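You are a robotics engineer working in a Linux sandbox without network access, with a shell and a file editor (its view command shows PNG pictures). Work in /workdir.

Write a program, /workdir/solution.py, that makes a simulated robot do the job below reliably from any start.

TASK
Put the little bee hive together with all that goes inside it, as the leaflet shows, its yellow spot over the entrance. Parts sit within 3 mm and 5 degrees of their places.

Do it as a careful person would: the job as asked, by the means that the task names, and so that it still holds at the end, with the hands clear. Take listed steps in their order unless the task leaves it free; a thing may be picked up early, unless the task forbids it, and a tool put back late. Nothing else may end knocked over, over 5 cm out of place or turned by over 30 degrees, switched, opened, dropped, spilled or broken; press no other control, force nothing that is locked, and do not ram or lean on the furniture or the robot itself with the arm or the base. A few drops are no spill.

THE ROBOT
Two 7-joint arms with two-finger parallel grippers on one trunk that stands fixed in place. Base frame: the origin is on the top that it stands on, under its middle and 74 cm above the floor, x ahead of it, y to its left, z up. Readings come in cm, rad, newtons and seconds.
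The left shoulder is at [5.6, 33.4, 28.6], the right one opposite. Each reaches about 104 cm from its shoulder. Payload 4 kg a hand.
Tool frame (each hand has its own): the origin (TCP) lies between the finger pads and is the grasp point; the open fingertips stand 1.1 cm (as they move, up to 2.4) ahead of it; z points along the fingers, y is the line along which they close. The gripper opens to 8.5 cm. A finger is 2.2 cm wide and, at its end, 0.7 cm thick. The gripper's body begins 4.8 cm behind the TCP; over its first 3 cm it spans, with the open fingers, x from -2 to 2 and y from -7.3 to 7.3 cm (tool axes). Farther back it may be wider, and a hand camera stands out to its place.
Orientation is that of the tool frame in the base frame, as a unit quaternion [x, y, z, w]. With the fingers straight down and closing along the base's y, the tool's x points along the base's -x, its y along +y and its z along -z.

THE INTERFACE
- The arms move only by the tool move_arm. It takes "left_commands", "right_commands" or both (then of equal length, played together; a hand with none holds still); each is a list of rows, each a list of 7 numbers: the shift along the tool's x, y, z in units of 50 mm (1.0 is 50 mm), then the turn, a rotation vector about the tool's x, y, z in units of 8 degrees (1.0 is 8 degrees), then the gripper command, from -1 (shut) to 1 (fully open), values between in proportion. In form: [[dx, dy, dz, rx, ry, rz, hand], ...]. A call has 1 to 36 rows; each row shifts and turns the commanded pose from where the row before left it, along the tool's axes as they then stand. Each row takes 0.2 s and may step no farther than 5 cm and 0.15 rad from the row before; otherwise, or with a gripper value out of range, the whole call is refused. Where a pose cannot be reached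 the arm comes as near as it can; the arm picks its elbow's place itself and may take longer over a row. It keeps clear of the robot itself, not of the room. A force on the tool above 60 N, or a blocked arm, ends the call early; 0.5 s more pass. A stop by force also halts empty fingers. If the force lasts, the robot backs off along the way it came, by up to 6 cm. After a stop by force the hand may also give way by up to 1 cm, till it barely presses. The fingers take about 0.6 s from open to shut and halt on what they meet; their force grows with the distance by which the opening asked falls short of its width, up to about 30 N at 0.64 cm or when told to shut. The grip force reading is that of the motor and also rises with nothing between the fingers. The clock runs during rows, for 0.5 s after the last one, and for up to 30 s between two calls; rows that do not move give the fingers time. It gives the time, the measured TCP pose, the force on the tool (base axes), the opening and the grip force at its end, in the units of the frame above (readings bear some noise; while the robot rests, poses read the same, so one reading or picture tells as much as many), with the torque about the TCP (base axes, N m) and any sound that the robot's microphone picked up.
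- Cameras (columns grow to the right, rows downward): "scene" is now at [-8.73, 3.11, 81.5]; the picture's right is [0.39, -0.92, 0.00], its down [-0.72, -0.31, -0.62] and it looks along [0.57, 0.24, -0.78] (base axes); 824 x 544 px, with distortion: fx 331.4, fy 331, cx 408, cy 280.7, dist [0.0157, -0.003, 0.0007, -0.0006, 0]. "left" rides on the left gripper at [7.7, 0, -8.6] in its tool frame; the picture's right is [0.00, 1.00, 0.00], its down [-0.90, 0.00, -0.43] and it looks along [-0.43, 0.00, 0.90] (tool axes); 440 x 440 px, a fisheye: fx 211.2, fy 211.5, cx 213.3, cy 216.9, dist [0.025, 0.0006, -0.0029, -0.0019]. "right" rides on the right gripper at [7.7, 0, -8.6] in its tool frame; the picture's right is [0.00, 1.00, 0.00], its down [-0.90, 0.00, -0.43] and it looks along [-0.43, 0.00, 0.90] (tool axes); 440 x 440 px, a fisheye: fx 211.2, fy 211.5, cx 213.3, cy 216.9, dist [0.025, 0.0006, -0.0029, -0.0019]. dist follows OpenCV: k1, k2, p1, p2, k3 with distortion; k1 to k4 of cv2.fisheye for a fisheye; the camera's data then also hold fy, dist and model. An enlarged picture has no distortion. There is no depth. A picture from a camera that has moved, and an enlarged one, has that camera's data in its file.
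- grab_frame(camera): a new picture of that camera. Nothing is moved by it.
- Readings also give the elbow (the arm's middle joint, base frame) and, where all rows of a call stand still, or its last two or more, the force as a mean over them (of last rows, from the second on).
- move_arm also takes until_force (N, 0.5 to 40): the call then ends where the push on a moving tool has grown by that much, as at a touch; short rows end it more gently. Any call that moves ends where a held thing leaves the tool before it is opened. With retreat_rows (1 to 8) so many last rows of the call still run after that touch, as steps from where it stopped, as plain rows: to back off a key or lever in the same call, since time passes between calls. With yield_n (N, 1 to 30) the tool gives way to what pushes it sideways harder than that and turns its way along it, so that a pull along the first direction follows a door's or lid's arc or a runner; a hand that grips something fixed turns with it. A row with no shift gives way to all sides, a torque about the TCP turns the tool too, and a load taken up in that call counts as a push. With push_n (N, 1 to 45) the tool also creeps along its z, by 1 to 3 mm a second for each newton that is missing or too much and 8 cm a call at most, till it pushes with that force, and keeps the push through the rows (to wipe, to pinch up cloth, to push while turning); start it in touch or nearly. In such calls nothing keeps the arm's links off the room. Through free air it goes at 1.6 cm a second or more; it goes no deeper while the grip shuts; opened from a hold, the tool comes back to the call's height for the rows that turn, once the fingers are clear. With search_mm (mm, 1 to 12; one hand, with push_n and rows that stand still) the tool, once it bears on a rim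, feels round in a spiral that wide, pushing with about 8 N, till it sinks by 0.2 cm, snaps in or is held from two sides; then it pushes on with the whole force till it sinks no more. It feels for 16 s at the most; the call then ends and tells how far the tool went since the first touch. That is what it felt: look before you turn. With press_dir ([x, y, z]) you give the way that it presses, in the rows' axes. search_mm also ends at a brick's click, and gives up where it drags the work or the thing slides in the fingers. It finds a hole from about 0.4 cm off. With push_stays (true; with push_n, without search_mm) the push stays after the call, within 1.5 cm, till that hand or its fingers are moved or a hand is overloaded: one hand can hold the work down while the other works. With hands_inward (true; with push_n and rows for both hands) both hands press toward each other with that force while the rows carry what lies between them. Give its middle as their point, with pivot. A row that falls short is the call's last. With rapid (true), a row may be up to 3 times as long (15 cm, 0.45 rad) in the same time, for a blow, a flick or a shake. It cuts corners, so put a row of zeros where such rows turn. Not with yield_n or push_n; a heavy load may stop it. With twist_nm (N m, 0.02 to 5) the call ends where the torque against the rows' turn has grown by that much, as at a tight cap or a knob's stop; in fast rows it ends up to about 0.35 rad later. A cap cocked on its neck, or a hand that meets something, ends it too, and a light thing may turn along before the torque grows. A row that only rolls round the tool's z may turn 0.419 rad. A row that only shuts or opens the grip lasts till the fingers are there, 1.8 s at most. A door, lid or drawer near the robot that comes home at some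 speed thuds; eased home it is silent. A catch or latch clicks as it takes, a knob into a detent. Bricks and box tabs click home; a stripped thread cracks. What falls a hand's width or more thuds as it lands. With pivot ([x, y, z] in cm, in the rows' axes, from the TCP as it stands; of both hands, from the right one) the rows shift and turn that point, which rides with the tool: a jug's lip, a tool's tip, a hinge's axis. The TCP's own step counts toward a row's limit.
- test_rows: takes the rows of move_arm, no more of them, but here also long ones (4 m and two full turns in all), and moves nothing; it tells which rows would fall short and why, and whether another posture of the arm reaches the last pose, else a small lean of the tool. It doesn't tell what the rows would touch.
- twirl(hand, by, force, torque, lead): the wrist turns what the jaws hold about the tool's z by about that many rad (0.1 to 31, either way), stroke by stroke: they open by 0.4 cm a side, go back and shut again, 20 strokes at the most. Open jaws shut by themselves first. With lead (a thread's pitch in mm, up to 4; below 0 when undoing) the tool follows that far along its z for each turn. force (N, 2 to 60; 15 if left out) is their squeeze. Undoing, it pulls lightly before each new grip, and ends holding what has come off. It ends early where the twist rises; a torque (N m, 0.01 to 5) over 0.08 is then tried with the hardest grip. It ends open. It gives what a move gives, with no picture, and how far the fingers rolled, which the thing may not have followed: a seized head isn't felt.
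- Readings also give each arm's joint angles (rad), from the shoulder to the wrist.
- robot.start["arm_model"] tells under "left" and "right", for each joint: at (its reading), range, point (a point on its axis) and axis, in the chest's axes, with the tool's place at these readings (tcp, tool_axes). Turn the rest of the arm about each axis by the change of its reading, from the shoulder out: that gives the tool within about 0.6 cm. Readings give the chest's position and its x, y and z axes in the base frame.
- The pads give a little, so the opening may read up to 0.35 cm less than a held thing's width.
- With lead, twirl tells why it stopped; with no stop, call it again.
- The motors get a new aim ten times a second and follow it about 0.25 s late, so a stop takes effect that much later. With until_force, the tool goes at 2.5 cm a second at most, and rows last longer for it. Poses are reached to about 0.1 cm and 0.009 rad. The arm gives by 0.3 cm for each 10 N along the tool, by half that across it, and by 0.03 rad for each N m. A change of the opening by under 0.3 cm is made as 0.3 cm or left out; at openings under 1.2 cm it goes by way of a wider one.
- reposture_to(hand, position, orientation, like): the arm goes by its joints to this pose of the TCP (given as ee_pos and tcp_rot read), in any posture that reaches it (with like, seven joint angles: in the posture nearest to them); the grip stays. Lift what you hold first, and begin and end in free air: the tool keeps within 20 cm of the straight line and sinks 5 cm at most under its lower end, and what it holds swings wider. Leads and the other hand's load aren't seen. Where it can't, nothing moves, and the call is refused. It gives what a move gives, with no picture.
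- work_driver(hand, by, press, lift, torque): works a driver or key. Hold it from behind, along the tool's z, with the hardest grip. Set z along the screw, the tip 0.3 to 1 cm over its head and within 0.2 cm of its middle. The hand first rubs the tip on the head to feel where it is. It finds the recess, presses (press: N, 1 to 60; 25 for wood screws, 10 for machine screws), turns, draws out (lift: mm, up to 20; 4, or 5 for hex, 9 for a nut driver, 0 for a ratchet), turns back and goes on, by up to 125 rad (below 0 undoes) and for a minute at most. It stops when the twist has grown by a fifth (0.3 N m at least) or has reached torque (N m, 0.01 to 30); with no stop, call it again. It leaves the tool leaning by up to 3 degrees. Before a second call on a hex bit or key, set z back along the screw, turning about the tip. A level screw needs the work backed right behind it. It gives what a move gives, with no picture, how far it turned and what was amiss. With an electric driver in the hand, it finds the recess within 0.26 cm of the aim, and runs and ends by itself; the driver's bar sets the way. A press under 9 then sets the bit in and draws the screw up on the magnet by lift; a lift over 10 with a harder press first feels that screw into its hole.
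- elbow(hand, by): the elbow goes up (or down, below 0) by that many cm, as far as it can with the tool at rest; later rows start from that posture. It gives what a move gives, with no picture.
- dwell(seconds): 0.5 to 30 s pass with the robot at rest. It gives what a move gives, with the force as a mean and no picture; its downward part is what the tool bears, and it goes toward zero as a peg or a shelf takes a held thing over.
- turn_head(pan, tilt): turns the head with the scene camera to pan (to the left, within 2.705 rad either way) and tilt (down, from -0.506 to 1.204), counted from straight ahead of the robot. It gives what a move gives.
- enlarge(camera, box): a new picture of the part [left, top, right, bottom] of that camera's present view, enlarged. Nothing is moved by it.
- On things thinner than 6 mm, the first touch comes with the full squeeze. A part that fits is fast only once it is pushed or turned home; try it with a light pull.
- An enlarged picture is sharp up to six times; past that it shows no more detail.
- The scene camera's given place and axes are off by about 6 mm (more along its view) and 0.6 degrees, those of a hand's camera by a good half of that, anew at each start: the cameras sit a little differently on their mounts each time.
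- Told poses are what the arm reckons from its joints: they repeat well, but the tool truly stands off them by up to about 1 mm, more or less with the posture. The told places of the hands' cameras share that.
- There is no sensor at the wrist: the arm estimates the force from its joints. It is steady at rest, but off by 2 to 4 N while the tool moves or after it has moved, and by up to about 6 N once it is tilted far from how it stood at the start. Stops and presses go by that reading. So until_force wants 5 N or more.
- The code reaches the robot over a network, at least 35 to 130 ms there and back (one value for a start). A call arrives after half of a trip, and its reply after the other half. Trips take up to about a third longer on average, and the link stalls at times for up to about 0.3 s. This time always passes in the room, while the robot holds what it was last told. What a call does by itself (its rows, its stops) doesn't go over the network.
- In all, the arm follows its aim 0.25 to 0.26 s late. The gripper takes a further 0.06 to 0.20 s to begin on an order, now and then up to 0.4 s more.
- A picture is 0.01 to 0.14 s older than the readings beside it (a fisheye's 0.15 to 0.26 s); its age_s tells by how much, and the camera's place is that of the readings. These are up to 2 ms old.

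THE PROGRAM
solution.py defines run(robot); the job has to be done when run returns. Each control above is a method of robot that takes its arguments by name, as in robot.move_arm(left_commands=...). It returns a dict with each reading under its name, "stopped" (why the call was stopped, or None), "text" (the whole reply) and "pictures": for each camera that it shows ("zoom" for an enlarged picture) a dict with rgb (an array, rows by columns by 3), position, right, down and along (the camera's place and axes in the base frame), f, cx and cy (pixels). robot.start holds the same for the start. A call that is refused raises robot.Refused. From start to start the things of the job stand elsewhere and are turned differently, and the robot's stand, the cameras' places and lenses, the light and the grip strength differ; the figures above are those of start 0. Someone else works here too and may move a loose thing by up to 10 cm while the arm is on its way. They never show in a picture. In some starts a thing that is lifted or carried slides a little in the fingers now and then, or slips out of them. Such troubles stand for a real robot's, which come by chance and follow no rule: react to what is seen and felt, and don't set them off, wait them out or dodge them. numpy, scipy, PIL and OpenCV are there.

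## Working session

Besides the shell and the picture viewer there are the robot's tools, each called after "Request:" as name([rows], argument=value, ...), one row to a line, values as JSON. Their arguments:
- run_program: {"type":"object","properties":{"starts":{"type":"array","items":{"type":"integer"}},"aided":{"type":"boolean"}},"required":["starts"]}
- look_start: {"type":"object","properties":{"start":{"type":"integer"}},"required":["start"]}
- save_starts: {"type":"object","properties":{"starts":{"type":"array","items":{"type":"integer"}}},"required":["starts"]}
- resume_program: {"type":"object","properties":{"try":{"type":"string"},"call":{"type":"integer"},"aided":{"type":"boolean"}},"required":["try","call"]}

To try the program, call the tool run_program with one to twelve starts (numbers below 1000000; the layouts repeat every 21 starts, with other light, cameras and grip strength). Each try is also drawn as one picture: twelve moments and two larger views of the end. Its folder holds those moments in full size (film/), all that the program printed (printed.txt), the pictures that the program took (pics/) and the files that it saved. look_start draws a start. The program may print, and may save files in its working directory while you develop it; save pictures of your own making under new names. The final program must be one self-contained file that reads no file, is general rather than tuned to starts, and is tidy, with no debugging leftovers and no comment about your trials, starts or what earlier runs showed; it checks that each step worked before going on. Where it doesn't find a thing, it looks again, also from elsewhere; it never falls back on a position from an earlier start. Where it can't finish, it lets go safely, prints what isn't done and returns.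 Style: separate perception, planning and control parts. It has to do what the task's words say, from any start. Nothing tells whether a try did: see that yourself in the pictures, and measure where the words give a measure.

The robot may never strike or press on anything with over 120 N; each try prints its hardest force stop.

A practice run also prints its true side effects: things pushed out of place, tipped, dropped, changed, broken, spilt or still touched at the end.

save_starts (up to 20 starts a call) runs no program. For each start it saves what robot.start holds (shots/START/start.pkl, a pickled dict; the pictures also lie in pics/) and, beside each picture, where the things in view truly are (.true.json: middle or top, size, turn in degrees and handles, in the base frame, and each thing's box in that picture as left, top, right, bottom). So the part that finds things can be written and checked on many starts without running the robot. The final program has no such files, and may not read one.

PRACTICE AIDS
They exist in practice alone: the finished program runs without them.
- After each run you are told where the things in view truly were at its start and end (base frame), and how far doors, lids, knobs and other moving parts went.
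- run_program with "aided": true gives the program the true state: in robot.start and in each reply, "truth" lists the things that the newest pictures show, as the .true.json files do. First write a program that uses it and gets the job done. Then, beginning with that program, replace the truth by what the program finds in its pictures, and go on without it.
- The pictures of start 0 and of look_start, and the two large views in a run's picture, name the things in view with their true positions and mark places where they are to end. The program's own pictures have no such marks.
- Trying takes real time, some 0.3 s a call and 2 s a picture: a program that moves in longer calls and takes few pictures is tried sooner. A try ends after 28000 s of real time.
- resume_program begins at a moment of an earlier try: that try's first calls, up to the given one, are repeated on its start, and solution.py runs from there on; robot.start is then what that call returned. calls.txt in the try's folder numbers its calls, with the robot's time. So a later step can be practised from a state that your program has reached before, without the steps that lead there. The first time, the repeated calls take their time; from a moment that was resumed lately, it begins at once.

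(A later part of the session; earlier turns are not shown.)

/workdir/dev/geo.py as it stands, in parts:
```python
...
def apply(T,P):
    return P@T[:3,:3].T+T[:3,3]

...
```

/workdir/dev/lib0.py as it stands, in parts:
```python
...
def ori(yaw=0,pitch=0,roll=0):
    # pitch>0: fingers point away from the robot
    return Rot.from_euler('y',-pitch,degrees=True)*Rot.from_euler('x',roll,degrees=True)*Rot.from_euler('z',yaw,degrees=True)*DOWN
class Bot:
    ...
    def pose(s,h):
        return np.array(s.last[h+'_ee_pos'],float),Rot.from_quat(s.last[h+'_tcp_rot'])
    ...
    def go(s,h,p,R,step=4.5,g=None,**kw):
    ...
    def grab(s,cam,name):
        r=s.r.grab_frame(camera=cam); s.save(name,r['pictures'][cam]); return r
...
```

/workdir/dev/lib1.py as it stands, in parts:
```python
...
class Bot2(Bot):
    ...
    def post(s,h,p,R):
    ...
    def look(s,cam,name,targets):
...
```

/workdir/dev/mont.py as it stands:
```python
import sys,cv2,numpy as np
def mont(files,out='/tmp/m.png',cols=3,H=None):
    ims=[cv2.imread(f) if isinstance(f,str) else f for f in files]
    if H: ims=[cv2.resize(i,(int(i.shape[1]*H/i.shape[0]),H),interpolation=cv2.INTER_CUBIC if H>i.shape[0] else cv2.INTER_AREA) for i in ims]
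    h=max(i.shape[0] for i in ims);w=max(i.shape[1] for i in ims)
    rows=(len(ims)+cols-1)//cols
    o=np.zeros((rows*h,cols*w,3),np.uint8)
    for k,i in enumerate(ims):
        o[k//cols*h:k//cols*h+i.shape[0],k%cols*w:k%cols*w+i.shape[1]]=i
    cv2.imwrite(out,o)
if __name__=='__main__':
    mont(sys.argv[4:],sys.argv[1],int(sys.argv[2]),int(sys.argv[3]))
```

View /tmp/m.png

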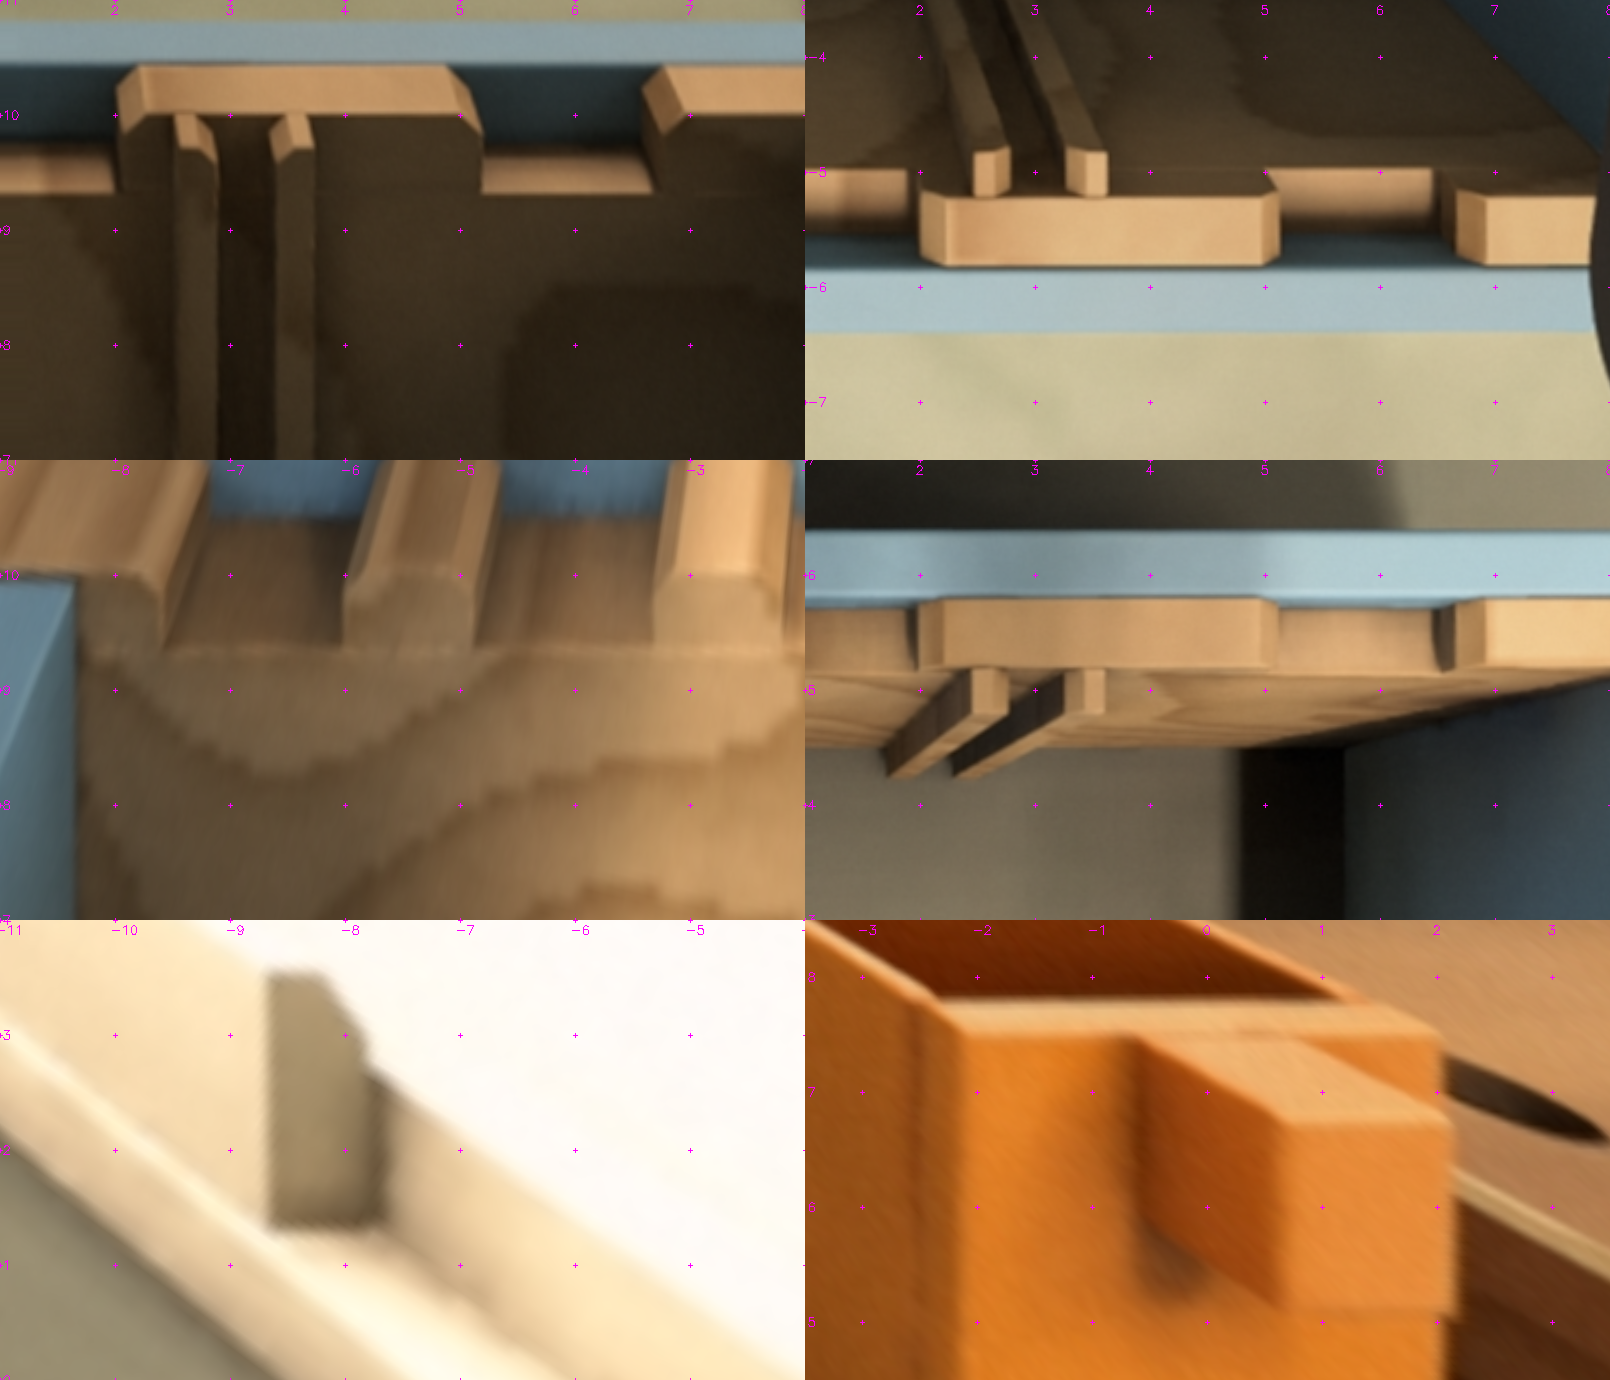

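```bash
cd /workdir/dev; cat > e4.py <<'EOF'
def run(robot):
    b=Bot2(robot)
    b.go('left',[52,22,38],ori(0,0))
    b.post('left',[56,22,34],ori(180,15))
    b.go('right',[46,-40,32],ori(0,0))
    b.post('right',[50,-30,32],ori(180,10))
    def rd(r,h='left',t=''):
        b.last=r;print(t,r['time_s'],r[h+'_ee_pos'],np.round((Rot.from_quat(r[h+'_tcp_rot'])*ori(180,0).inv()).as_rotvec(),4),r[h+'_ft_force'],r[h+'_grip_width'],r[h+'_grasp_force'],r['stopped'])
    rd(b.go('left',[57,16,24],ori(180,0)))
    rd(robot.dwell(seconds=1),t='dwell')
    rd(robot.dwell(seconds=2),t='dwell')
    for i in range(3): rd(robot.move_arm(left_commands=[[0,0,0,0,0,0,1]]*2),t='zero')
    for i in range(6): rd(robot.move_arm(left_commands=[[0,0.01,0,0,0,0,1]]),t='y.05')
    for i in range(4): rd(robot.move_arm(left_commands=[[0,-0.004,0,0,0,0,1]]),t='y-.02')
    for i in range(3): rd(robot.move_arm(left_commands=[[0,0,0,0.02,0,0,1]]),t='rx')
    for i in range(3): rd(b.go('left',[57,16,24],ori(180,0)),t='go')
    r=robot.move_arm(left_commands=[[0,0,.2,0,0,0,1]]*5);rd(r,t='down5')
    r=robot.move_arm(left_commands=[[0,0,.2,0,0,0,1]]*5,until_force=6);rd(r,t='down5f');print(r['text'])
    r=robot.move_arm(left_commands=[[0,0,-1,0,0,0,1]]*2);rd(r,t='up10')
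    for w in(4,3,2.5,2.3,2.0,1.5,1.0,0.7,0.5,0,0.8):
        rd(robot.move_arm(left_commands=[[0,0,0,0,0,0,w/4.25-1]]),t=f'w{w}')
    # finger geometry
    b.go('left',[55,0,24],ori(90,0),g=2/4.25-1)
    b.grab('left','own2')
    b.go('right',[55,-14,22],ori(90,0,45))
    b.look('right','g1',{'tip':([55,0,24],[6,3,6]),'all':([55,0,29],[12,6,16])})
    b.go('left',[55,0,24],ori(90,0),g=6/4.25-1)
    b.look('right','g2',{'tip':([55,0,24],[9,3,6]),'all':([55,0,29],[14,6,16])})
    b.go('left',[55,0,24],ori(180,0),g=2/4.25-1)
    b.look('right','g3',{'tip':([55,0,24],[6,3,6]),'all':([58,0,31],[18,6,20])})
    # is the floor loose
    b.go('right',[50,-30,32],ori(180,10))
    b.go('left',[57,13,12],ori(180,0),g=-1)
    b.go('left',[57,19,6],ori(180,0),g=-1)
    r=b.go('left',[57,19,3],ori(180,0),step=.3,until_force=6);print(r['text'])
    b.go('left',[57,19,5],ori(180,0))
    r=b.go('left',[57,21.2,5],ori(180,0),step=.2,until_force=8);print(r['text'])
    b.go('left',[57,19,5],ori(180,0))
    b.go('left',[57,19,22],ori(180,0))
    r=b.grab('left','end');print([t for t in r['truth'] if 'floor' in t['name']])
EOF
cat lib0.py kin0.py lib1.py e4.py > ../solution.py
```

```text
(no output)
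```

Request:
run_program(starts=[0], aided=true)

```text
start 0: the program ran to its end; ended at 87 s after 63 calls; force stops 0; side effects: none; picture: runs/006_start0/film.png
truly, at the start (base frame, cm): entrance block middle [74.5, 8.5, 1.6], turned 90.0 degrees; hive body middle [54.5, -14.0, 5.9], turned 90.0 degrees; wax frame middle [71.5, -26.0, 6.0], turned 90.0 degrees; wax frame middle [71.5, -21.0, 6.0], turned 90.0 degrees; wax frame middle [71.5, -16.0, 6.0], turned 90.0 degrees; wax frame middle [71.5, -11.0, 6.0], turned 90.0 degrees; queen excluder middle [71.5, -6.0, 7.0], turned 90.0 degrees; frame feeder middle [72.0, 29.0, 4.7], turned 90.0 degrees; fondant block middle [73.0, 0.5, 4.3], turned 90.0 degrees; crown board middle [72.0, 45.0, 2.8], turned 90.0 degrees; queen cell plug middle [74.5, 17.0, 3.0], turned 90.0 degrees; feed hole cork middle [74.5, 22.2, 2.0], turned 90.0 degrees; hive roof middle [55.0, 42.0, 4.5], turned 90.0 degrees; hive leaflet middle [34.7, 21.7, 13.3], turned 90.0 degrees; hive floor middle [58.2, 13.0, 2.7], turned 90.0 degrees; hive board middle [63.0, 13.0, 1.8], turned 90.0 degrees
truly, at the end (base frame, cm): entrance block middle [74.5, 8.5, 1.6], turned 90.0 degrees; hive body middle [54.5, -14.0, 5.9], turned 90.0 degrees; wax frame middle [71.5, -26.0, 6.0], turned 90.0 degrees; wax frame middle [71.5, -21.0, 6.0], turned 90.0 degrees; wax frame middle [71.5, -16.0, 6.0], turned 90.0 degrees; wax frame middle [71.5, -11.0, 6.0], turned 90.0 degrees; queen excluder middle [71.5, -6.0, 7.0], turned 90.0 degrees; frame feeder middle [72.0, 29.0, 4.7], turned 90.0 degrees; fondant block middle [73.0, 0.5, 4.3], turned 90.0 degrees; crown board middle [72.0, 45.0, 2.8], turned 90.0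 degrees; queen cell plug middle [74.5, 17.0, 3.0], turned 90.0 degrees; feed hole cork middle [74.5, 22.2, 2.0], turned 90.0 degrees; hive roof middle [55.0, 42.0, 4.5], turned 90.0 degrees; hive floor middle [58.2, 13.4, 2.7], turned 90.0 degrees; hive board middle [63.0, 13.0, 1.8], turned 90.0 degrees; hive leaflet middle [34.7, 21.7, 13.3], turned 90.0 degrees
274, 1.548, -0.276, 0.81, -0.045]
left_elbow: [34.3, 20.71, 57.19]
right_ee_pos: [49.94, -30.06, 31.99]
right_tcp_rot: [0.996, -0.001, 0.087, -0.002]
right_ft_force: [0.7, -1.8, 0.0]
right_ft_torque: [0.31, 0.03, -0.11]
right_grip_width: 8.51
right_grasp_force: 0.0
right_joint angles: [0.25, 0.192, 0.222, 1.621, -0.042, 1.159, -0.024]
right_elbow: [14.01, -31.49, 69.91]
left joints allow a turn about the tool's z of: [4.014, -3.665]
chest position: [-0.0, -0.0, 28.58]
chest axes: [[1.0, 0.0, 0.0], [0.0, 1.0, 0.0], [0.0, 0.0, 1.0]]
head pan, tilt: [0.405, 0.902]
stopped in row 8 (left hand): the force on the tool changed by as much as was asked; the commanded pose now lies on the row's line, as far along as the tool got
go left [57 19  5] -> [56.95 19.12  4.99] aerr 0.004 F [-0.1, -0.3, -0.5] w 0.0 None [ 0.43  0.81  0.28  1.54 -0.27  0.83 -0.05]
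go left [57.  21.2  5. ] -> [57.01 20.53  5.14] aerr 0.004 F [-0.5, -1.4, 0.0] w 0.0 stopped in row 10 (left hand): the force on the tool changed by as much as was asked; the commanded pose now lies on the row's line, as far along as the tool got [ 0.4   0.8   0.27  1.55 -0.27  0.83 -0.02]
time_s: 84.4
left_ee_pos: [57.01, 20.53, 5.14]
left_tcp_rot: [1.0, 0.0, -0.002, -0.001]
left_ft_force: [-0.5, -1.4, 0.0]
left_ft_torque: [0.1, -0.31, -0.03]
left_grip_width: 0.0
left_grasp_force: 24.2
left_joint angles: [0.401, 0.805, 0.274, 1.553, -0.267, 0.826, -0.024]
left_elbow: [34.2, 21.6, 57.6]
right_ee_pos: [49.94, -30.05, 31.99]
right_tcp_rot: [0.996, -0.001, 0.087, -0.002]
right_ft_force: [0.7, -1.7, 0.0]
right_ft_torque: [0.3, 0.04, -0.11]
right_grip_width: 8.51
right_grasp_force: 0.1
right_joint angles: [0.25, 0.192, 0.222, 1.621, -0.042, 1.159, -0.024]
right_elbow: [14.01, -31.49, 69.91]
left joints allow a turn about the tool's z of: [4.014, -3.665]
chest position: [-0.0, -0.0, 28.58]
chest axes: [[1.0, 0.0, 0.0], [0.0, 1.0, 0.0], [0.0, 0.0, 1.0]]
head pan, tilt: [0.405, 0.902]
stopped in row 10 (left hand): the force on the tool changed by as much as was asked; the commanded pose now lies on the row's line, as far along as the tool got
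go left [57 19  5] -> [56.94 18.99  4.82] aerr 0.006 F [0.2, -0.2, -0.1] w 0.0 None [ 0.42  0.81  0.27  1.55 -0.27  0.82 -0.05]
go left [57 19 22] -> [56.91 18.95 22.02] aerr 0.007 F [1.0, -0.2, 0.2] w 0.0 None [ 0.45  0.59  0.32  1.35 -0.18  1.23 -0.13]
[{'name': 'hive floor', 'centre': [58.2, 13.4, 2.7], 'size': [21.2, 17.5, 3.5], 'yaw': 90.0, 'tilt': 0, 'foot_top_z': [0.9, 4.4]}]
```

```bash
cd /workdir/runs/006*; grep -v "^right_\|^chest\|^head\|elbow\|joints allow\|joint angles" printed.txt | cut -c1-220;  python3 ../../dev/mont.py /tmp/m.png 4 0 own2.png g1_tip.png g1_all.png g2_all.png g3_tip.png g3_all.png g3.png g1.png
```

```text
go left [52 22 38] -> [51.93 22.01 37.97] aerr 0.007 F [-0.2, -0.6, -1.7] w 8.51 None [-0.36  0.66 -1.31  1.11  0.65  1.78  2.41]
post left [56. 22. 34.] [ 0.57  0.31  0.44  1.44 -0.1   1.16 -0.13] 0.00 0.000
  -> [55.98, 22.02, 33.99] [0.527, 0.304, 0.386, 1.436, -0.077, 1.166, -0.15] None
go right [ 46 -40  32] -> [ 45.99 -40.08  32.01] aerr 0.000 F [1.0, -0.7, 0.3] w 8.51 None [ 0.14  0.24  0.42  1.56 -0.1   1.37 -2.86]
post right [ 50. -30.  32.] [ 0.3   0.19  0.27  1.62 -0.05  1.16 -0.02] 0.00 0.000
  -> [49.97, -29.97, 31.94] [0.239, 0.194, 0.202, 1.62, -0.033, 1.159, -0.038] None
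go left [57 16 24] -> [57.09 16.02 24.  ] aerr 0.010 F [-0.3, -0.6, -0.1] w 8.51 None [ 0.52  0.6   0.36  1.26 -0.2   1.31 -0.16]
 22.5 [57.09, 16.02, 24.0] [ 0.006 -0.006 -0.006] [-0.3, -0.6, -0.1] 8.51 0.1 None
dwell 24.1 [57.01, 16.02, 24.04] [ 0.002 -0.008 -0.006] [-0.5, -1.2, -0.2] 8.51 0.1 None
dwell 26.6 [57.01, 16.02, 24.03] [ 0.002 -0.008 -0.006] [-0.5, -1.1, -0.2] 8.51 0.1 None
zero 27.6 [57.01, 16.02, 24.03] [ 0.002 -0.008 -0.006] [-0.5, -1.2, -0.2] 8.51 0.0 None
zero 28.5 [57.01, 16.02, 24.03] [ 0.002 -0.008 -0.006] [-0.5, -1.2, -0.1] 8.51 0.1 None
zero 29.5 [57.01, 16.02, 24.03] [ 0.002 -0.008 -0.006] [-0.5, -1.3, -0.3] 8.51 0.0 None
y.05 30.3 [57.01, 16.02, 24.03] [ 0.002 -0.008 -0.006] [-0.5, -1.2, -0.2] 8.51 0.1 None
y.05 31.0 [57.06, 15.92, 24.03] [ 0.002 -0.008 -0.006] [0.0, -1.2, 0.0] 8.51 0.0 None
y.05 31.8 [57.06, 15.93, 24.02] [ 0.002 -0.008 -0.006] [0.0, -1.2, 0.0] 8.51 0.1 None
y.05 32.6 [56.98, 15.78, 24.01] [ 0.002 -0.008 -0.006] [-0.2, -1.0, 0.0] 8.51 0.1 None
y.05 33.3 [56.98, 15.79, 24.01] [ 0.002 -0.008 -0.006] [-0.1, -1.0, 0.0] 8.51 0.0 None
y.05 34.1 [57.01, 15.7, 24.01] [ 0.002 -0.008 -0.006] [0.0, -1.1, -0.2] 8.51 0.0 None
y-.02 34.9 [57.01, 15.71, 24.0] [ 0.002 -0.008 -0.006] [0.0, -1.1, -0.2] 8.51 0.2 None
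y-.02 35.6 [57.01, 15.71, 24.01] [ 0.002 -0.008 -0.006] [0.1, -1.1, -0.2] 8.51 0.0 None
y-.02 36.4 [57.0, 15.82, 23.99] [ 0.002 -0.008 -0.006] [-0.1, -0.8, -0.2] 8.51 0.0 None
y-.02 37.1 [57.0, 15.81, 24.0] [ 0.002 -0.008 -0.006] [-0.1, -0.7, -0.1] 8.51 0.1 None
rx 37.9 [57.0, 15.81, 23.99] [ 0.002 -0.008 -0.006] [-0.1, -0.8, -0.1] 8.51 0.1 None
rx 38.7 [57.01, 15.8, 24.0] [ 0.01  -0.004 -0.006] [-0.4, -0.2, -0.3] 8.51 0.0 None
rx 39.4 [57.01, 15.81, 23.98] [ 0.01  -0.004 -0.006] [-0.4, -0.1, -0.5] 8.51 0.1 None
go left [57 16 24] -> [57.   16.   24.08] aerr 0.005 F [0.2, -0.5, -0.9] w 8.51 None [ 0.52  0.6   0.36  1.26 -0.21  1.32 -0.17]
go 40.2 [57.0, 16.0, 24.08] [-0.002  0.002  0.004] [0.2, -0.5, -0.9] 8.51 0.1 None
go left [57 16 24] -> [57.   16.02 23.98] aerr 0.005 F [0.0, -0.6, -1.2] w 8.51 None [ 0.52  0.6   0.36  1.26 -0.21  1.31 -0.17]
go 41.0 [57.0, 16.02, 23.98] [-0.002  0.002  0.004] [0.0, -0.6, -1.2] 8.51 0.0 None
go left [57 16 24] -> [56.98 16.03 23.97] aerr 0.009 F [0.3, -0.7, -1.4] w 8.51 None [ 0.52  0.6   0.36  1.27 -0.2   1.3  -0.16]
go 41.7 [56.98, 16.03, 23.97] [ 0.004 -0.006 -0.006] [0.3, -0.7, -1.4] 8.51 0.0 None
down5 43.3 [57.03, 16.01, 18.95] [ 0.002 -0.006 -0.006] [-1.1, 0.1, -0.2] 8.51 0.0 None
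down5f 45.9 [56.99, 16.02, 13.92] [ 0.004 -0.006 -0.006] [-0.1, -0.7, -1.1] 8.51 0.1 None
time_s: 45.9
left_ee_pos: [56.99, 16.02, 13.92]
left_tcp_rot: [1.0, -0.003, 0.003, -0.002]
left_ft_force: [-0.1, -0.7, -1.1]
left_ft_torque: [0.2, -0.07, 0.06]
left_grip_width: 8.51
left_grasp_force: 0.1
up10 47.6 [57.04, 15.96, 23.93] [ 0.004 -0.002 -0.006] [0.5, -0.1, -1.5] 8.51 0.0 None
w4 49.7 [57.04, 15.98, 23.98] [ 0.004 -0.002 -0.006] [0.5, -0.1, -1.4] 4.05 0.1 None
w3 50.6 [57.05, 15.98, 23.99] [ 0.004 -0.002 -0.006] [0.5, -0.2, -1.4] 3.04 0.0 None
w2.5 51.6 [57.05, 15.98, 23.98] [ 0.004 -0.002 -0.006] [0.5, -0.1, -1.4] 2.55 0.1 None
w2.3 52.9 [57.05, 15.98, 23.98] [ 0.004 -0.002 -0.006] [0.5, 0.0, -1.4] 2.24 0.1 None
w2.0 54.1 [57.05, 15.98, 23.98] [ 0.004 -0.002 -0.006] [0.5, -0.1, -1.5] 1.96 0.0 None
w1.5 55.1 [57.05, 15.98, 23.97] [ 0.004 -0.002 -0.006] [0.4, -0.2, -1.4] 1.43 0.1 None
w1.0 56.0 [57.05, 15.98, 23.97] [ 0.004 -0.002 -0.006] [0.4, -0.1, -1.4] 0.92 0.0 None
w0.7 57.3 [57.05, 15.98, 23.96] [ 0.004 -0.002 -0.006] [0.4, -0.1, -1.4] 0.64 0.1 None
w0.5 58.1 [57.05, 15.98, 23.96] [ 0.004 -0.002 -0.006] [0.4, -0.1, -1.4] 0.64 0.1 None
w0 59.0 [57.05, 15.98, 23.96] [ 0.004 -0.002 -0.006] [0.4, -0.1, -1.4] 0.0 22.2 None
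w0.8 60.5 [57.05, 15.98, 23.96] [ 0.004 -0.002 -0.006] [0.4, 0.0, -1.4] 0.79 0.2 None
go left [55  0 24] -> [ 5.499e+01 -3.000e-02  2.399e+01] aerr 0.004 F [0.2, 0.4, 0.0] w 2.0 None [ 0.58  0.74 -0.04  1.    0.02  1.42  0.96]
go right [ 55 -14  22] -> [ 54.97 -14.01  22.02] aerr 0.006 F [0.9, -1.8, 2.1] w 8.51 None [ 0.11  0.62  0.27  1.62 -1.    1.27 -0.96]
go left [55  0 24] -> [5.499e+01 1.000e-02 2.400e+01] aerr 0.005 F [0.2, 0.5, 0.1] w 6.01 None [ 0.57  0.73 -0.04  1.    0.02  1.42  0.96]
go left [55  0 24] -> [ 5.494e+01 -3.000e-02  2.398e+01] aerr 0.007 F [-0.6, -1.3, -1.8] w 2.0 None [ 0.74  0.73  0.32  1.02 -0.22  1.42 -0.46]
go right [ 50 -30  32] -> [ 49.91 -30.07  32.  ] aerr 0.005 F [0.8, -1.8, 0.0] w 8.51 None [ 0.25  0.19  0.22  1.62 -0.04  1.16 -0.02]
go left [57 13 12] -> [57.04 12.91 12.03] aerr 0.004 F [0.4, -0.8, -0.1] w 0.0 None [ 0.55  0.74  0.32  1.41 -0.25  1.02 -0.18]
go left [57 19  6] -> [57.01 19.06  6.04] aerr 0.004 F [-0.3, -0.8, -2.2] w 0.0 None [ 0.43  0.79  0.28  1.54 -0.27  0.84 -0.05]
go left [57 19  3] -> [57.03 18.97  4.49] aerr 0.002 F [-0.7, 0.2, 1.0] w 0.0 stopped in row 8 (left hand): the force on the tool changed by as much as was asked; the commanded pose now lies on the row's line, as far alo
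time_s: 80.3
left_ee_pos: [57.03, 18.97, 4.49]
left_tcp_rot: [1.0, 0.0, 0.001, 0.0]
left_ft_force: [-0.7, 0.2, 1.0]
left_ft_torque: [0.06, -0.14, 0.12]
left_grip_width: 0.0
left_grasp_force: 20.5
stopped in row 8 (left hand): the force on the tool changed by as much as was asked; the commanded pose now lies on the row's line, as far along as the tool got
go left [57 19  5] -> [56.95 19.12  4.99] aerr 0.004 F [-0.1, -0.3, -0.5] w 0.0 None [ 0.43  0.81  0.28  1.54 -0.27  0.83 -0.05]
go left [57.  21.2  5. ] -> [57.01 20.53  5.14] aerr 0.004 F [-0.5, -1.4, 0.0] w 0.0 stopped in row 10 (left hand): the force on the tool changed by as much as was asked; the commanded pose now lies on the row's line, as
time_s: 84.4
left_ee_pos: [57.01, 20.53, 5.14]
left_tcp_rot: [1.0, 0.0, -0.002, -0.001]
left_ft_force: [-0.5, -1.4, 0.0]
left_ft_torque: [0.1, -0.31, -0.03]
left_grip_width: 0.0
left_grasp_force: 24.2
stopped in row 10 (left hand): the force on the tool changed by as much as was asked; the commanded pose now lies on the row's line, as far along as the tool got
go left [57 19  5] -> [56.94 18.99  4.82] aerr 0.006 F [0.2, -0.2, -0.1] w 0.0 None [ 0.42  0.81  0.27  1.55 -0.27  0.82 -0.05]
go left [57 19 22] -> [56.91 18.95 22.02] aerr 0.007 F [1.0, -0.2, 0.2] w 0.0 None [ 0.45  0.59  0.32  1.35 -0.18  1.23 -0.13]
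[{'name': 'hive floor', 'centre': [58.2, 13.4, 2.7], 'size': [21.2, 17.5, 3.5], 'yaw': 90.0, 'tilt': 0, 'foot_top_z': [0.9, 4.4]}]
```

View /tmp/m.png

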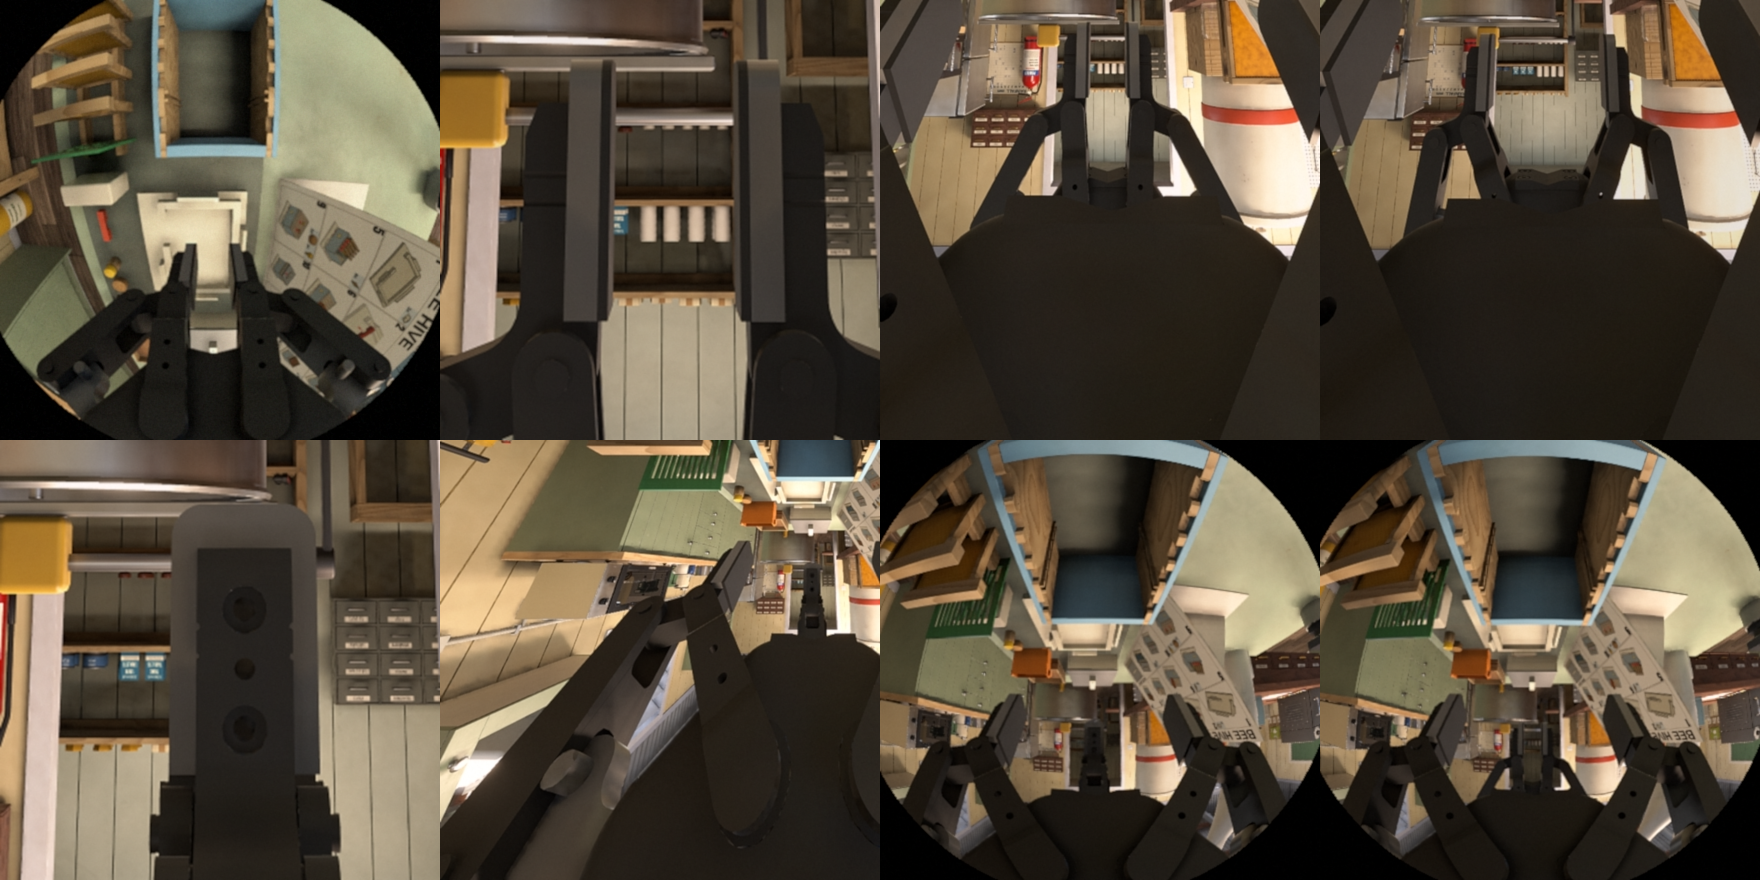

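```bash
cd /workdir/dev; cat > e5.py <<'EOF'
def tip(w): return np.sqrt(5.67**2-(w/2-.55)**2)-3.2
class B3(Bot2):
    def truth(s,name):
        L=[t for t in s.last['truth'] if t['name']==name]
        return L
    def mv(s,h,p,R,step=4.5,w=None,settle=0,**kw):
        if w is not None: s.grip[h]=w/4.25-1
        for k in range(1+settle):
            rows=s.rows(h,p,R,step)+([[0,0,0,0,0,0,s.grip[h]]]*2 if settle else [])
            for i in range(0,len(rows),36):
                s.last=s.r.move_arm(**{h+'_commands':rows[i:i+36]},**kw)
                if s.last['stopped']: break
            q,Q=s.pose(h)
            if s.last['stopped'] or np.abs(q-p)[:2].max()<0.04: break
        if s.last['stopped'] or np.linalg.norm(q-p)>.3: print('   mv',s.last['time_s'],h,np.round(p,2),'->',q,s.last[h+'_ft_force'],s.last[h+'_grip_width'],s.last['stopped'])
        s.watch()
    def jaw(s,h,w):
        s.grip[h]=w/4.25-1;s.last=s.r.move_arm(**{h+'_commands':[[0,0,0,0,0,0,s.grip[h]]]})
        print('   jaw',w,s.last[h+'_grip_width'],s.last[h+'_grasp_force'],s.last[h+'_ft_force'],s.last['stopped'])
    def watch(s):
        for l in s.last['text'].split('\n'):
            if 'sound' in l or 'heard' in l: print('   ',l)
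def run(robot):
    b=B3(robot)
    for h,sg in(('left',1),('right',-1)):
        p,R=b.pose(h);b.mv(h,[p[0],p[1],36],R);b.mv(h,[48,sg*36,36],R);b.post(h,[52,sg*38,34],ori(180,15))
    robot.turn_head(pan=0.2,tilt=0.85)
    def see(tag,name):
        b.last=robot.grab_frame(camera='scene');L=b.truth(name)
        print('  ',tag,b.last['time_s'],[(t['centre'],t['yaw'],t['tilt']) for t in L]);return L
    def seeh(tag,name,h):
        b.last=robot.grab_frame(camera=h);L=b.truth(name)
        print('  ',tag,b.last['time_s'],[(t['centre'],t['yaw'],t['tilt']) for t in L]);return L
    L=see('board','hive roof')[0]['centre'];O=np.array([round(L[0])+8,round(L[1])-29,0.])
    H=O+[-6,0,0]
    def job(name,h,src,top,dst,dtop,w,depth,R,lift,drop=0,gap=1.0,F=7):
        print(name)
        z=R.apply([0,0,1]);src=np.array([O[0]+src[0],O[1]+src[1],top]);dst=np.array([H[0]+dst[0],H[1]+dst[1],dtop])
        off=np.array([0,0,-depth])-z*tip(w)
        cur=b.pose(h)[0];b.mv(h,[min(cur[0],60),cur[1],max(cur[2],24)],b.pose(h)[1],w=w+gap*2)
        b.mv(h,[min(src[0],62),src[1],24],R);b.mv(h,src+off+[-1,0,4],R);seeh('before',name,h)
        b.mv(h,src+off,R,1,settle=2);b.jaw(h,0 if name!='fondant block' else w-.2)
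        b.mv(h,src+off+[0,0,3],R,1);seeh('lifted',name,h)
        b.mv(h,src+off+[-lift*.3,0,lift],R,2)
        hz=max((dst+off)[2]+lift,(src+off)[2]+lift) if 0 else None
        return src,dst,off
    def put(name,h,dst,off,R,high,w,drop=0,F=7,rel=.4):
        p=b.pose(h)[0];zt=max(p[2],(dst+off)[2]+high)
        b.mv(h,[min(p[0],O[0]+1),p[1],zt],R,2)
        b.mv(h,[*(dst+off)[:2],zt],R,2.5);b.mv(h,dst+off+[0,0,high],R,1,settle=3);seeh('hover',name,h)
        if high>4: b.mv(h,dst+off+[0,0,1.2],R,.5,until_force=F);
        if not b.last['stopped']:
            if high>4: b.mv(h,dst+off+[0,0,1.0],R,.5,settle=3)
            b.mv(h,dst+off+[0,0,drop-.1],R,.15,until_force=F)
        print('   down to',b.pose(h)[0]-dst-off,b.last[h+'_ft_force'])
        b.jaw(h,w+rel);p=b.pose(h)[0];b.mv(h,p+[0,0,3],R,.8);b.mv(h,p+[0,0,8],R,w=8.5);seeh('placed',name,h);print('   want',dst)
    def park(h):
        p,R=b.pose(h);b.mv(h,[min(p[0],56),p[1],max(p[2],28)],R);b.mv(h,[52,(48 if h=='left' else -30),28],ori(180,15))
    R=ori(270,0,-22);s,d,o=job('entrance block','left',(11.5,-4.5),2.3,(5.8,-4.45),3.5,1.2,.8,R,5);put('entrance block','left',d,o,R,2,1.2,rel=.6);park('left')
    R=ori(90,0,0);s,d,o=job('hive body','right',(-8.5-5.8,-27),10.9,(-5.8,0),13.5,1.2,2.8,R,5);put('hive body','right',d,o,R,2,1.2,rel=1)
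    R=ori(180,18);s,d,o=job('queen excluder','right',(8.5,-19),13,(0,3.08),14.2,.4,.7,R,4);put('queen excluder','right',d,o,R,12,.4,drop=.4,rel=.6)
    for k in range(4):
        s,d,o=job('wax frame','right',(8.5,-24-5*k),11,(0,1.3-2.7*k),14.3,1.4,.8,R,4,gap=.6);put('wax frame','right',d,o,R,10,1.4,drop=.9 if k==0 else .45)
    park('right')
    R=ori(180,5);s,d,o=job('frame feeder','left',(9,16),8.4,(0,5.95),14.3,4.2,.7,R,4,gap=.6);put('frame feeder','left',d,o,R,8,4.2,drop=.8,rel=.6)
    R=ori(180,15);s,d,o=job('fondant block','left',(10,-12.5),7.7,(0,5.95),13.9,3.2,1.2,R,4,gap=.7);put('fondant block','left',d,o,R,8,3.2,drop=2.0,rel=.6)
    R=ori(270,0,0);s,d,o=job('crown board','left',(9-6.1,32),4.6,(-6.1,0),17.2,.6,1.7,R,8,gap=.7);put('crown board','left',d,o,R,2,.6,rel=1)
    R=ori(180,15);s,d,o=job('feed hole cork','left',(11.5,9.2),3,(0,5),16.6,3.2,.9,R,4,gap=.5);put('feed hole cork','left',d,o,R,3.5,3.2,rel=.6,F=15)
    s,d,o=job('queen cell plug','left',(11.5,4),4.9,(0,-2.75),16.6,2.2,.9,R,4,gap=.6);put('queen cell plug','left',d,o,R,5,2.2,rel=.6,F=15)
    R=ori(270,0,0);s,d,o=job('hive roof','left',(-8,29),8.1,(0,0),19.8,1.75,1.7,R,5);put('hive roof','left',d,o,R,5.5,1.75,rel=1)
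    park('left');see('end','hive roof')
EOF
cat lib0.py kin0.py lib1.py e5.py > ../solution.py
```

```text
(no output)
```

Request:
run_program(starts=[0], aided=true)

```text
start 0: the program crashed; ended at 27 s after 8 calls; force stops 0; side effects: none; picture: runs/007_start0/film.png
truly, at the start (base frame, cm): entrance block middle [74.5, 8.5, 1.6], turned 90.0 degrees; hive body middle [54.5, -14.0, 5.9], turned 90.0 degrees; wax frame middle [71.5, -26.0, 6.0], turned 90.0 degrees; wax frame middle [71.5, -21.0, 6.0], turned 90.0 degrees; wax frame middle [71.5, -16.0, 6.0], turned 90.0 degrees; wax frame middle [71.5, -11.0, 6.0], turned 90.0 degrees; queen excluder middle [71.5, -6.0, 7.0], turned 90.0 degrees; frame feeder middle [72.0, 29.0, 4.7], turned 90.0 degrees; fondant block middle [73.0, 0.5, 4.3], turned 90.0 degrees; crown board middle [72.0, 45.0, 2.8], turned 90.0 degrees; queen cell plug middle [74.5, 17.0, 3.0], turned 90.0 degrees; feed hole cork middle [74.5, 22.2, 2.0], turned 90.0 degrees; hive roof middle [55.0, 42.0, 4.5], turned 90.0 degrees; hive leaflet middle [34.7, 21.7, 13.3], turned 90.0 degrees; hive floor middle [58.2, 13.0, 2.7], turned 90.0 degrees; hive board middle [63.0, 13.0, 1.8], turned 90.0 degrees
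truly, at the end (base frame, cm): entrance block middle [74.5, 8.5, 1.6], turned 90.0 degrees; hive body middle [54.5, -14.0, 5.9], turned 90.0 degrees; wax frame middle [71.5, -26.0, 6.0], turned 90.0 degrees; wax frame middle [71.5, -21.0, 6.0], turned 90.0 degrees; wax frame middle [71.5, -16.0, 6.0], turned 90.0 degrees; wax frame middle [71.5, -11.0, 6.0], turned 90.0 degrees; queen excluder middle [71.5, -6.0, 7.0], turned 90.0 degrees; frame feeder middle [72.0, 29.0, 4.7], turned 90.0 degrees; fondant block middle [73.0, 0.5, 4.3], turned 90.0 degrees; crown board middle [72.0, 45.0, 2.8], turned 90.0 degrees; queen cell plug middle [74.5, 17.0, 3.0], turned 90.0 degrees; feed hole cork middle [74.5, 22.2, 2.0], turned 90.0 degrees; hive roof middle [55.0, 42.0, 4.5], turned 90.0 degrees; hive leaflet middle [34.7, 21.7, 13.3], turned 90.0 degrees; hive floor middle [58.2, 13.0, 2.7], turned 90.0 degrees; hive board middle [63.0, 13.0, 1.8], turned 90.0 degrees
post left [52. 38. 34.] [-0.39  0.2  -0.31  1.58  0.04  1.12  0.07] 0.00 0.000
  -> [52.01, 38.04, 33.98] [-0.415, 0.197, -0.347, 1.58, 0.054, 1.115, 0.066] None
post right [ 52. -38.  34.] [-0.39  0.2  -0.31  1.58  0.04  1.12  0.08] 0.00 0.000
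  -> [51.96, -37.99, 33.96] [-0.335, 0.192, -0.248, 1.58, 0.024, 1.119, 0.086] None
Traceback (most recent call last):
  File "solution.py", line 140, in run
    L=see('board','hive roof')[0]['centre'];O=np.array([round(L[0])+8,round(L[1])-29,0.])
      ~~~^^^^^^^^^^^^^^^^^^^^^
  File "solution.py", line 136, in see
    print('  ',tag,b.last['time_s'],[(t['centre'],t['yaw'],t['tilt']) for t in L]);return L
                   ~~~~~~^^^^^^^^^^
KeyError: 'time_s'
```

```bash
cd /workdir/runs/007*; cut -c1-200 printed.txt
```

```text
post left [52. 38. 34.] [-0.39  0.2  -0.31  1.58  0.04  1.12  0.07] 0.00 0.000
  -> [52.01, 38.04, 33.98] [-0.415, 0.197, -0.347, 1.58, 0.054, 1.115, 0.066] None
post right [ 52. -38.  34.] [-0.39  0.2  -0.31  1.58  0.04  1.12  0.08] 0.00 0.000
  -> [51.96, -37.99, 33.96] [-0.335, 0.192, -0.248, 1.58, 0.024, 1.119, 0.086] None
Traceback (most recent call last):
  File "solution.py", line 140, in run
    L=see('board','hive roof')[0]['centre'];O=np.array([round(L[0])+8,round(L[1])-29,0.])
      ~~~^^^^^^^^^^^^^^^^^^^^^
  File "solution.py", line 136, in see
    print('  ',tag,b.last['time_s'],[(t['centre'],t['yaw'],t['tilt']) for t in L]);return L
                   ~~~~~~^^^^^^^^^^
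KeyError: 'time_s'
```

```bash
cd /workdir/dev; sed -i "s/b.last=robot.grab_frame(camera='scene')/b.last=dict(b.last,truth=robot.grab_frame(camera='scene')['truth'])/; s/b.last=robot.grab_frame(camera=h)/b.last=dict(b.last,truth=robot.grab_frame(camera=h)['truth'])/" e5.py; cat lib0.py kin0.py lib1.py e5.py > ../solution.py
```

```text
(no output)
```

Request:
run_program(starts=[0], aided=true)

```text
start 0: the program ran to its end; ended at 421 s after 302 calls; force stops 0; side effects: none; picture: runs/008_start0/film.png
truly, at the start (base frame, cm): entrance block middle [74.5, 8.5, 1.6], turned 90.0 degrees; hive body middle [54.5, -14.0, 5.9], turned 90.0 degrees; wax frame middle [71.5, -26.0, 6.0], turned 90.0 degrees; wax frame middle [71.5, -21.0, 6.0], turned 90.0 degrees; wax frame middle [71.5, -16.0, 6.0], turned 90.0 degrees; wax frame middle [71.5, -11.0, 6.0], turned 90.0 degrees; queen excluder middle [71.5, -6.0, 7.0], turned 90.0 degrees; frame feeder middle [72.0, 29.0, 4.7], turned 90.0 degrees; fondant block middle [73.0, 0.5, 4.3], turned 90.0 degrees; crown board middle [72.0, 45.0, 2.8], turned 90.0 degrees; queen cell plug middle [74.5, 17.0, 3.0], turned 90.0 degrees; feed hole cork middle [74.5, 22.2, 2.0], turned 90.0 degrees; hive roof middle [55.0, 42.0, 4.5], turned 90.0 degrees; hive leaflet middle [34.7, 21.7, 13.3], turned 90.0 degrees; hive floor middle [58.2, 13.0, 2.7], turned 90.0 degrees; hive board middle [63.0, 13.0, 1.8], turned 90.0 degrees
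truly, at the end (base frame, cm): hive body middle [57.0, 13.1, 8.5], turned 90.0 degrees; fondant block middle [73.0, 0.5, 4.3], turned 90.0 degrees; hive roof middle [57.0, 13.0, 16.3], turned 90.0 degrees; hive leaflet middle [34.7, 21.7, 13.3], turned 90.0 degrees; jar of marmalade middle [14.0, 60.0, 17.0], turned -10.0 degrees; hive floor middle [58.2, 13.0, 2.7], turned 90.0 degrees
04 0.0 [1.4, -1.1, -0.3] stopped in row 1 (left hand): the held thing left the tool; the commanded pose is now the measured one
   lifted 285.3 [([73.0, 0.5, 4.3], 90.0, 0)]
   hover 292.7 [([73.0, 0.5, 4.3], 90.0, 0)]
   mv 296.4 left [56.39 18.95 16.19] -> [56.45 18.91 16.96] [-0.9, -0.6, 1.9] 3.04 stopped in row 14 (left hand): the force on the tool changed by as much as was asked; the commanded pose now lies on the row's line, as far along as the tool got
   down to [ 0.06390057 -0.04        1.9688919 ] [-0.9, -0.6, 1.9]
   jaw 3.8000000000000003 3.85 0.0 [0.2, -1.0, 0.5] None
   placed 300.5 [([73.0, 0.5, 4.3], 90.0, 0)]
   want [57.   18.95 13.9 ]
crown board
   before 307.1 [([72.0, 45.0, 2.8], 90.0, 0)]
   jaw 0 0.59 29.0 [-0.3, -0.5, -0.9] None
   lifted 314.7 [([71.9, 45.0, 5.8], 90.0, 1)]
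   hover 321.8 [([57.0, 13.1, 17.4], 90.0, 0)]
   down to [ 0.         -0.04       -0.02448585] [-0.5, -0.6, 2.1]
   jaw 1.6 1.61 0.1 [-0.3, -0.9, 0.9] None
   placed 329.1 [([57.0, 13.0, 15.4], 90.0, 0)]
   want [50.9 13.  17.2]
feed hole cork
   before 335.6 [([74.5, 22.2, 2.0], 90.0, 0)]
   jaw 0 3.19 30.0 [-0.3, -0.5, -0.3] None
   lifted 341.4 [([74.5, 22.2, 5.1], 90.0, 0)]
   hover 349.5 [([57.0, 18.0, 19.2], 90.0, 0)]
   down to [-0.10609943  0.07       -0.0211081 ] [-0.5, -1.7, 0.2]
   jaw 3.8000000000000003 3.85 0.1 [-0.4, -1.6, 0.1] None
   placed 358.2 [([56.9, 18.0, 15.7], 90.0, 0)]
   want [57.  18.  16.6]
queen cell plug
   before 363.2 [([74.5, 17.0, 3.0], 90.0, 0)]
   jaw 0 2.2 29.6 [0.8, -0.9, 0.4] None
   lifted 369.4 [([74.5, 17.0, 6.0], 91.0, 1)]
   hover 377.5 [([56.9, 10.2, 19.7], 91.0, 1)]
   down to [ 0.0623626   0.07       -0.03000935] [0.1, -0.7, 2.5]
   jaw 2.8000000000000003 2.75 0.1 [-0.1, -1.6, -0.5] None
   placed 390.3 [([57.0, 10.3, 14.7], 91.0, 0)]
   want [57.   10.25 16.6 ]
hive roof
   before 395.7 [([55.0, 42.0, 4.5], 90.0, 0)]
   jaw 0 1.8 30.4 [-0.2, -0.3, 0.9] None
   lifted 400.2 [([55.0, 41.9, 7.6], 90.0, 0)]
   hover 407.5 [([57.0, 12.9, 21.4], 90.0, 0)]
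   mv 413.4 left [57.   13.   20.46] -> [57.01 13.01 21.01] [-1.4, -1.2, -2.8] 1.8 stopped in row 8 (left hand): the force on the tool changed by as much as was asked; the commanded pose now lies on the row's line, as far along as the tool got
   down to [0.01       0.01       0.44932204] [-1.4, -1.2, -2.8]
   jaw 2.75 2.75 0.0 [-1.1, -1.1, -0.6] None
   placed 417.2 [([57.0, 13.0, 16.3], 90.0, 0)]
   want [57.  13.  19.8]
   end 421.1 [([57.0, 13.0, 16.3], 90.0, 0)]
```

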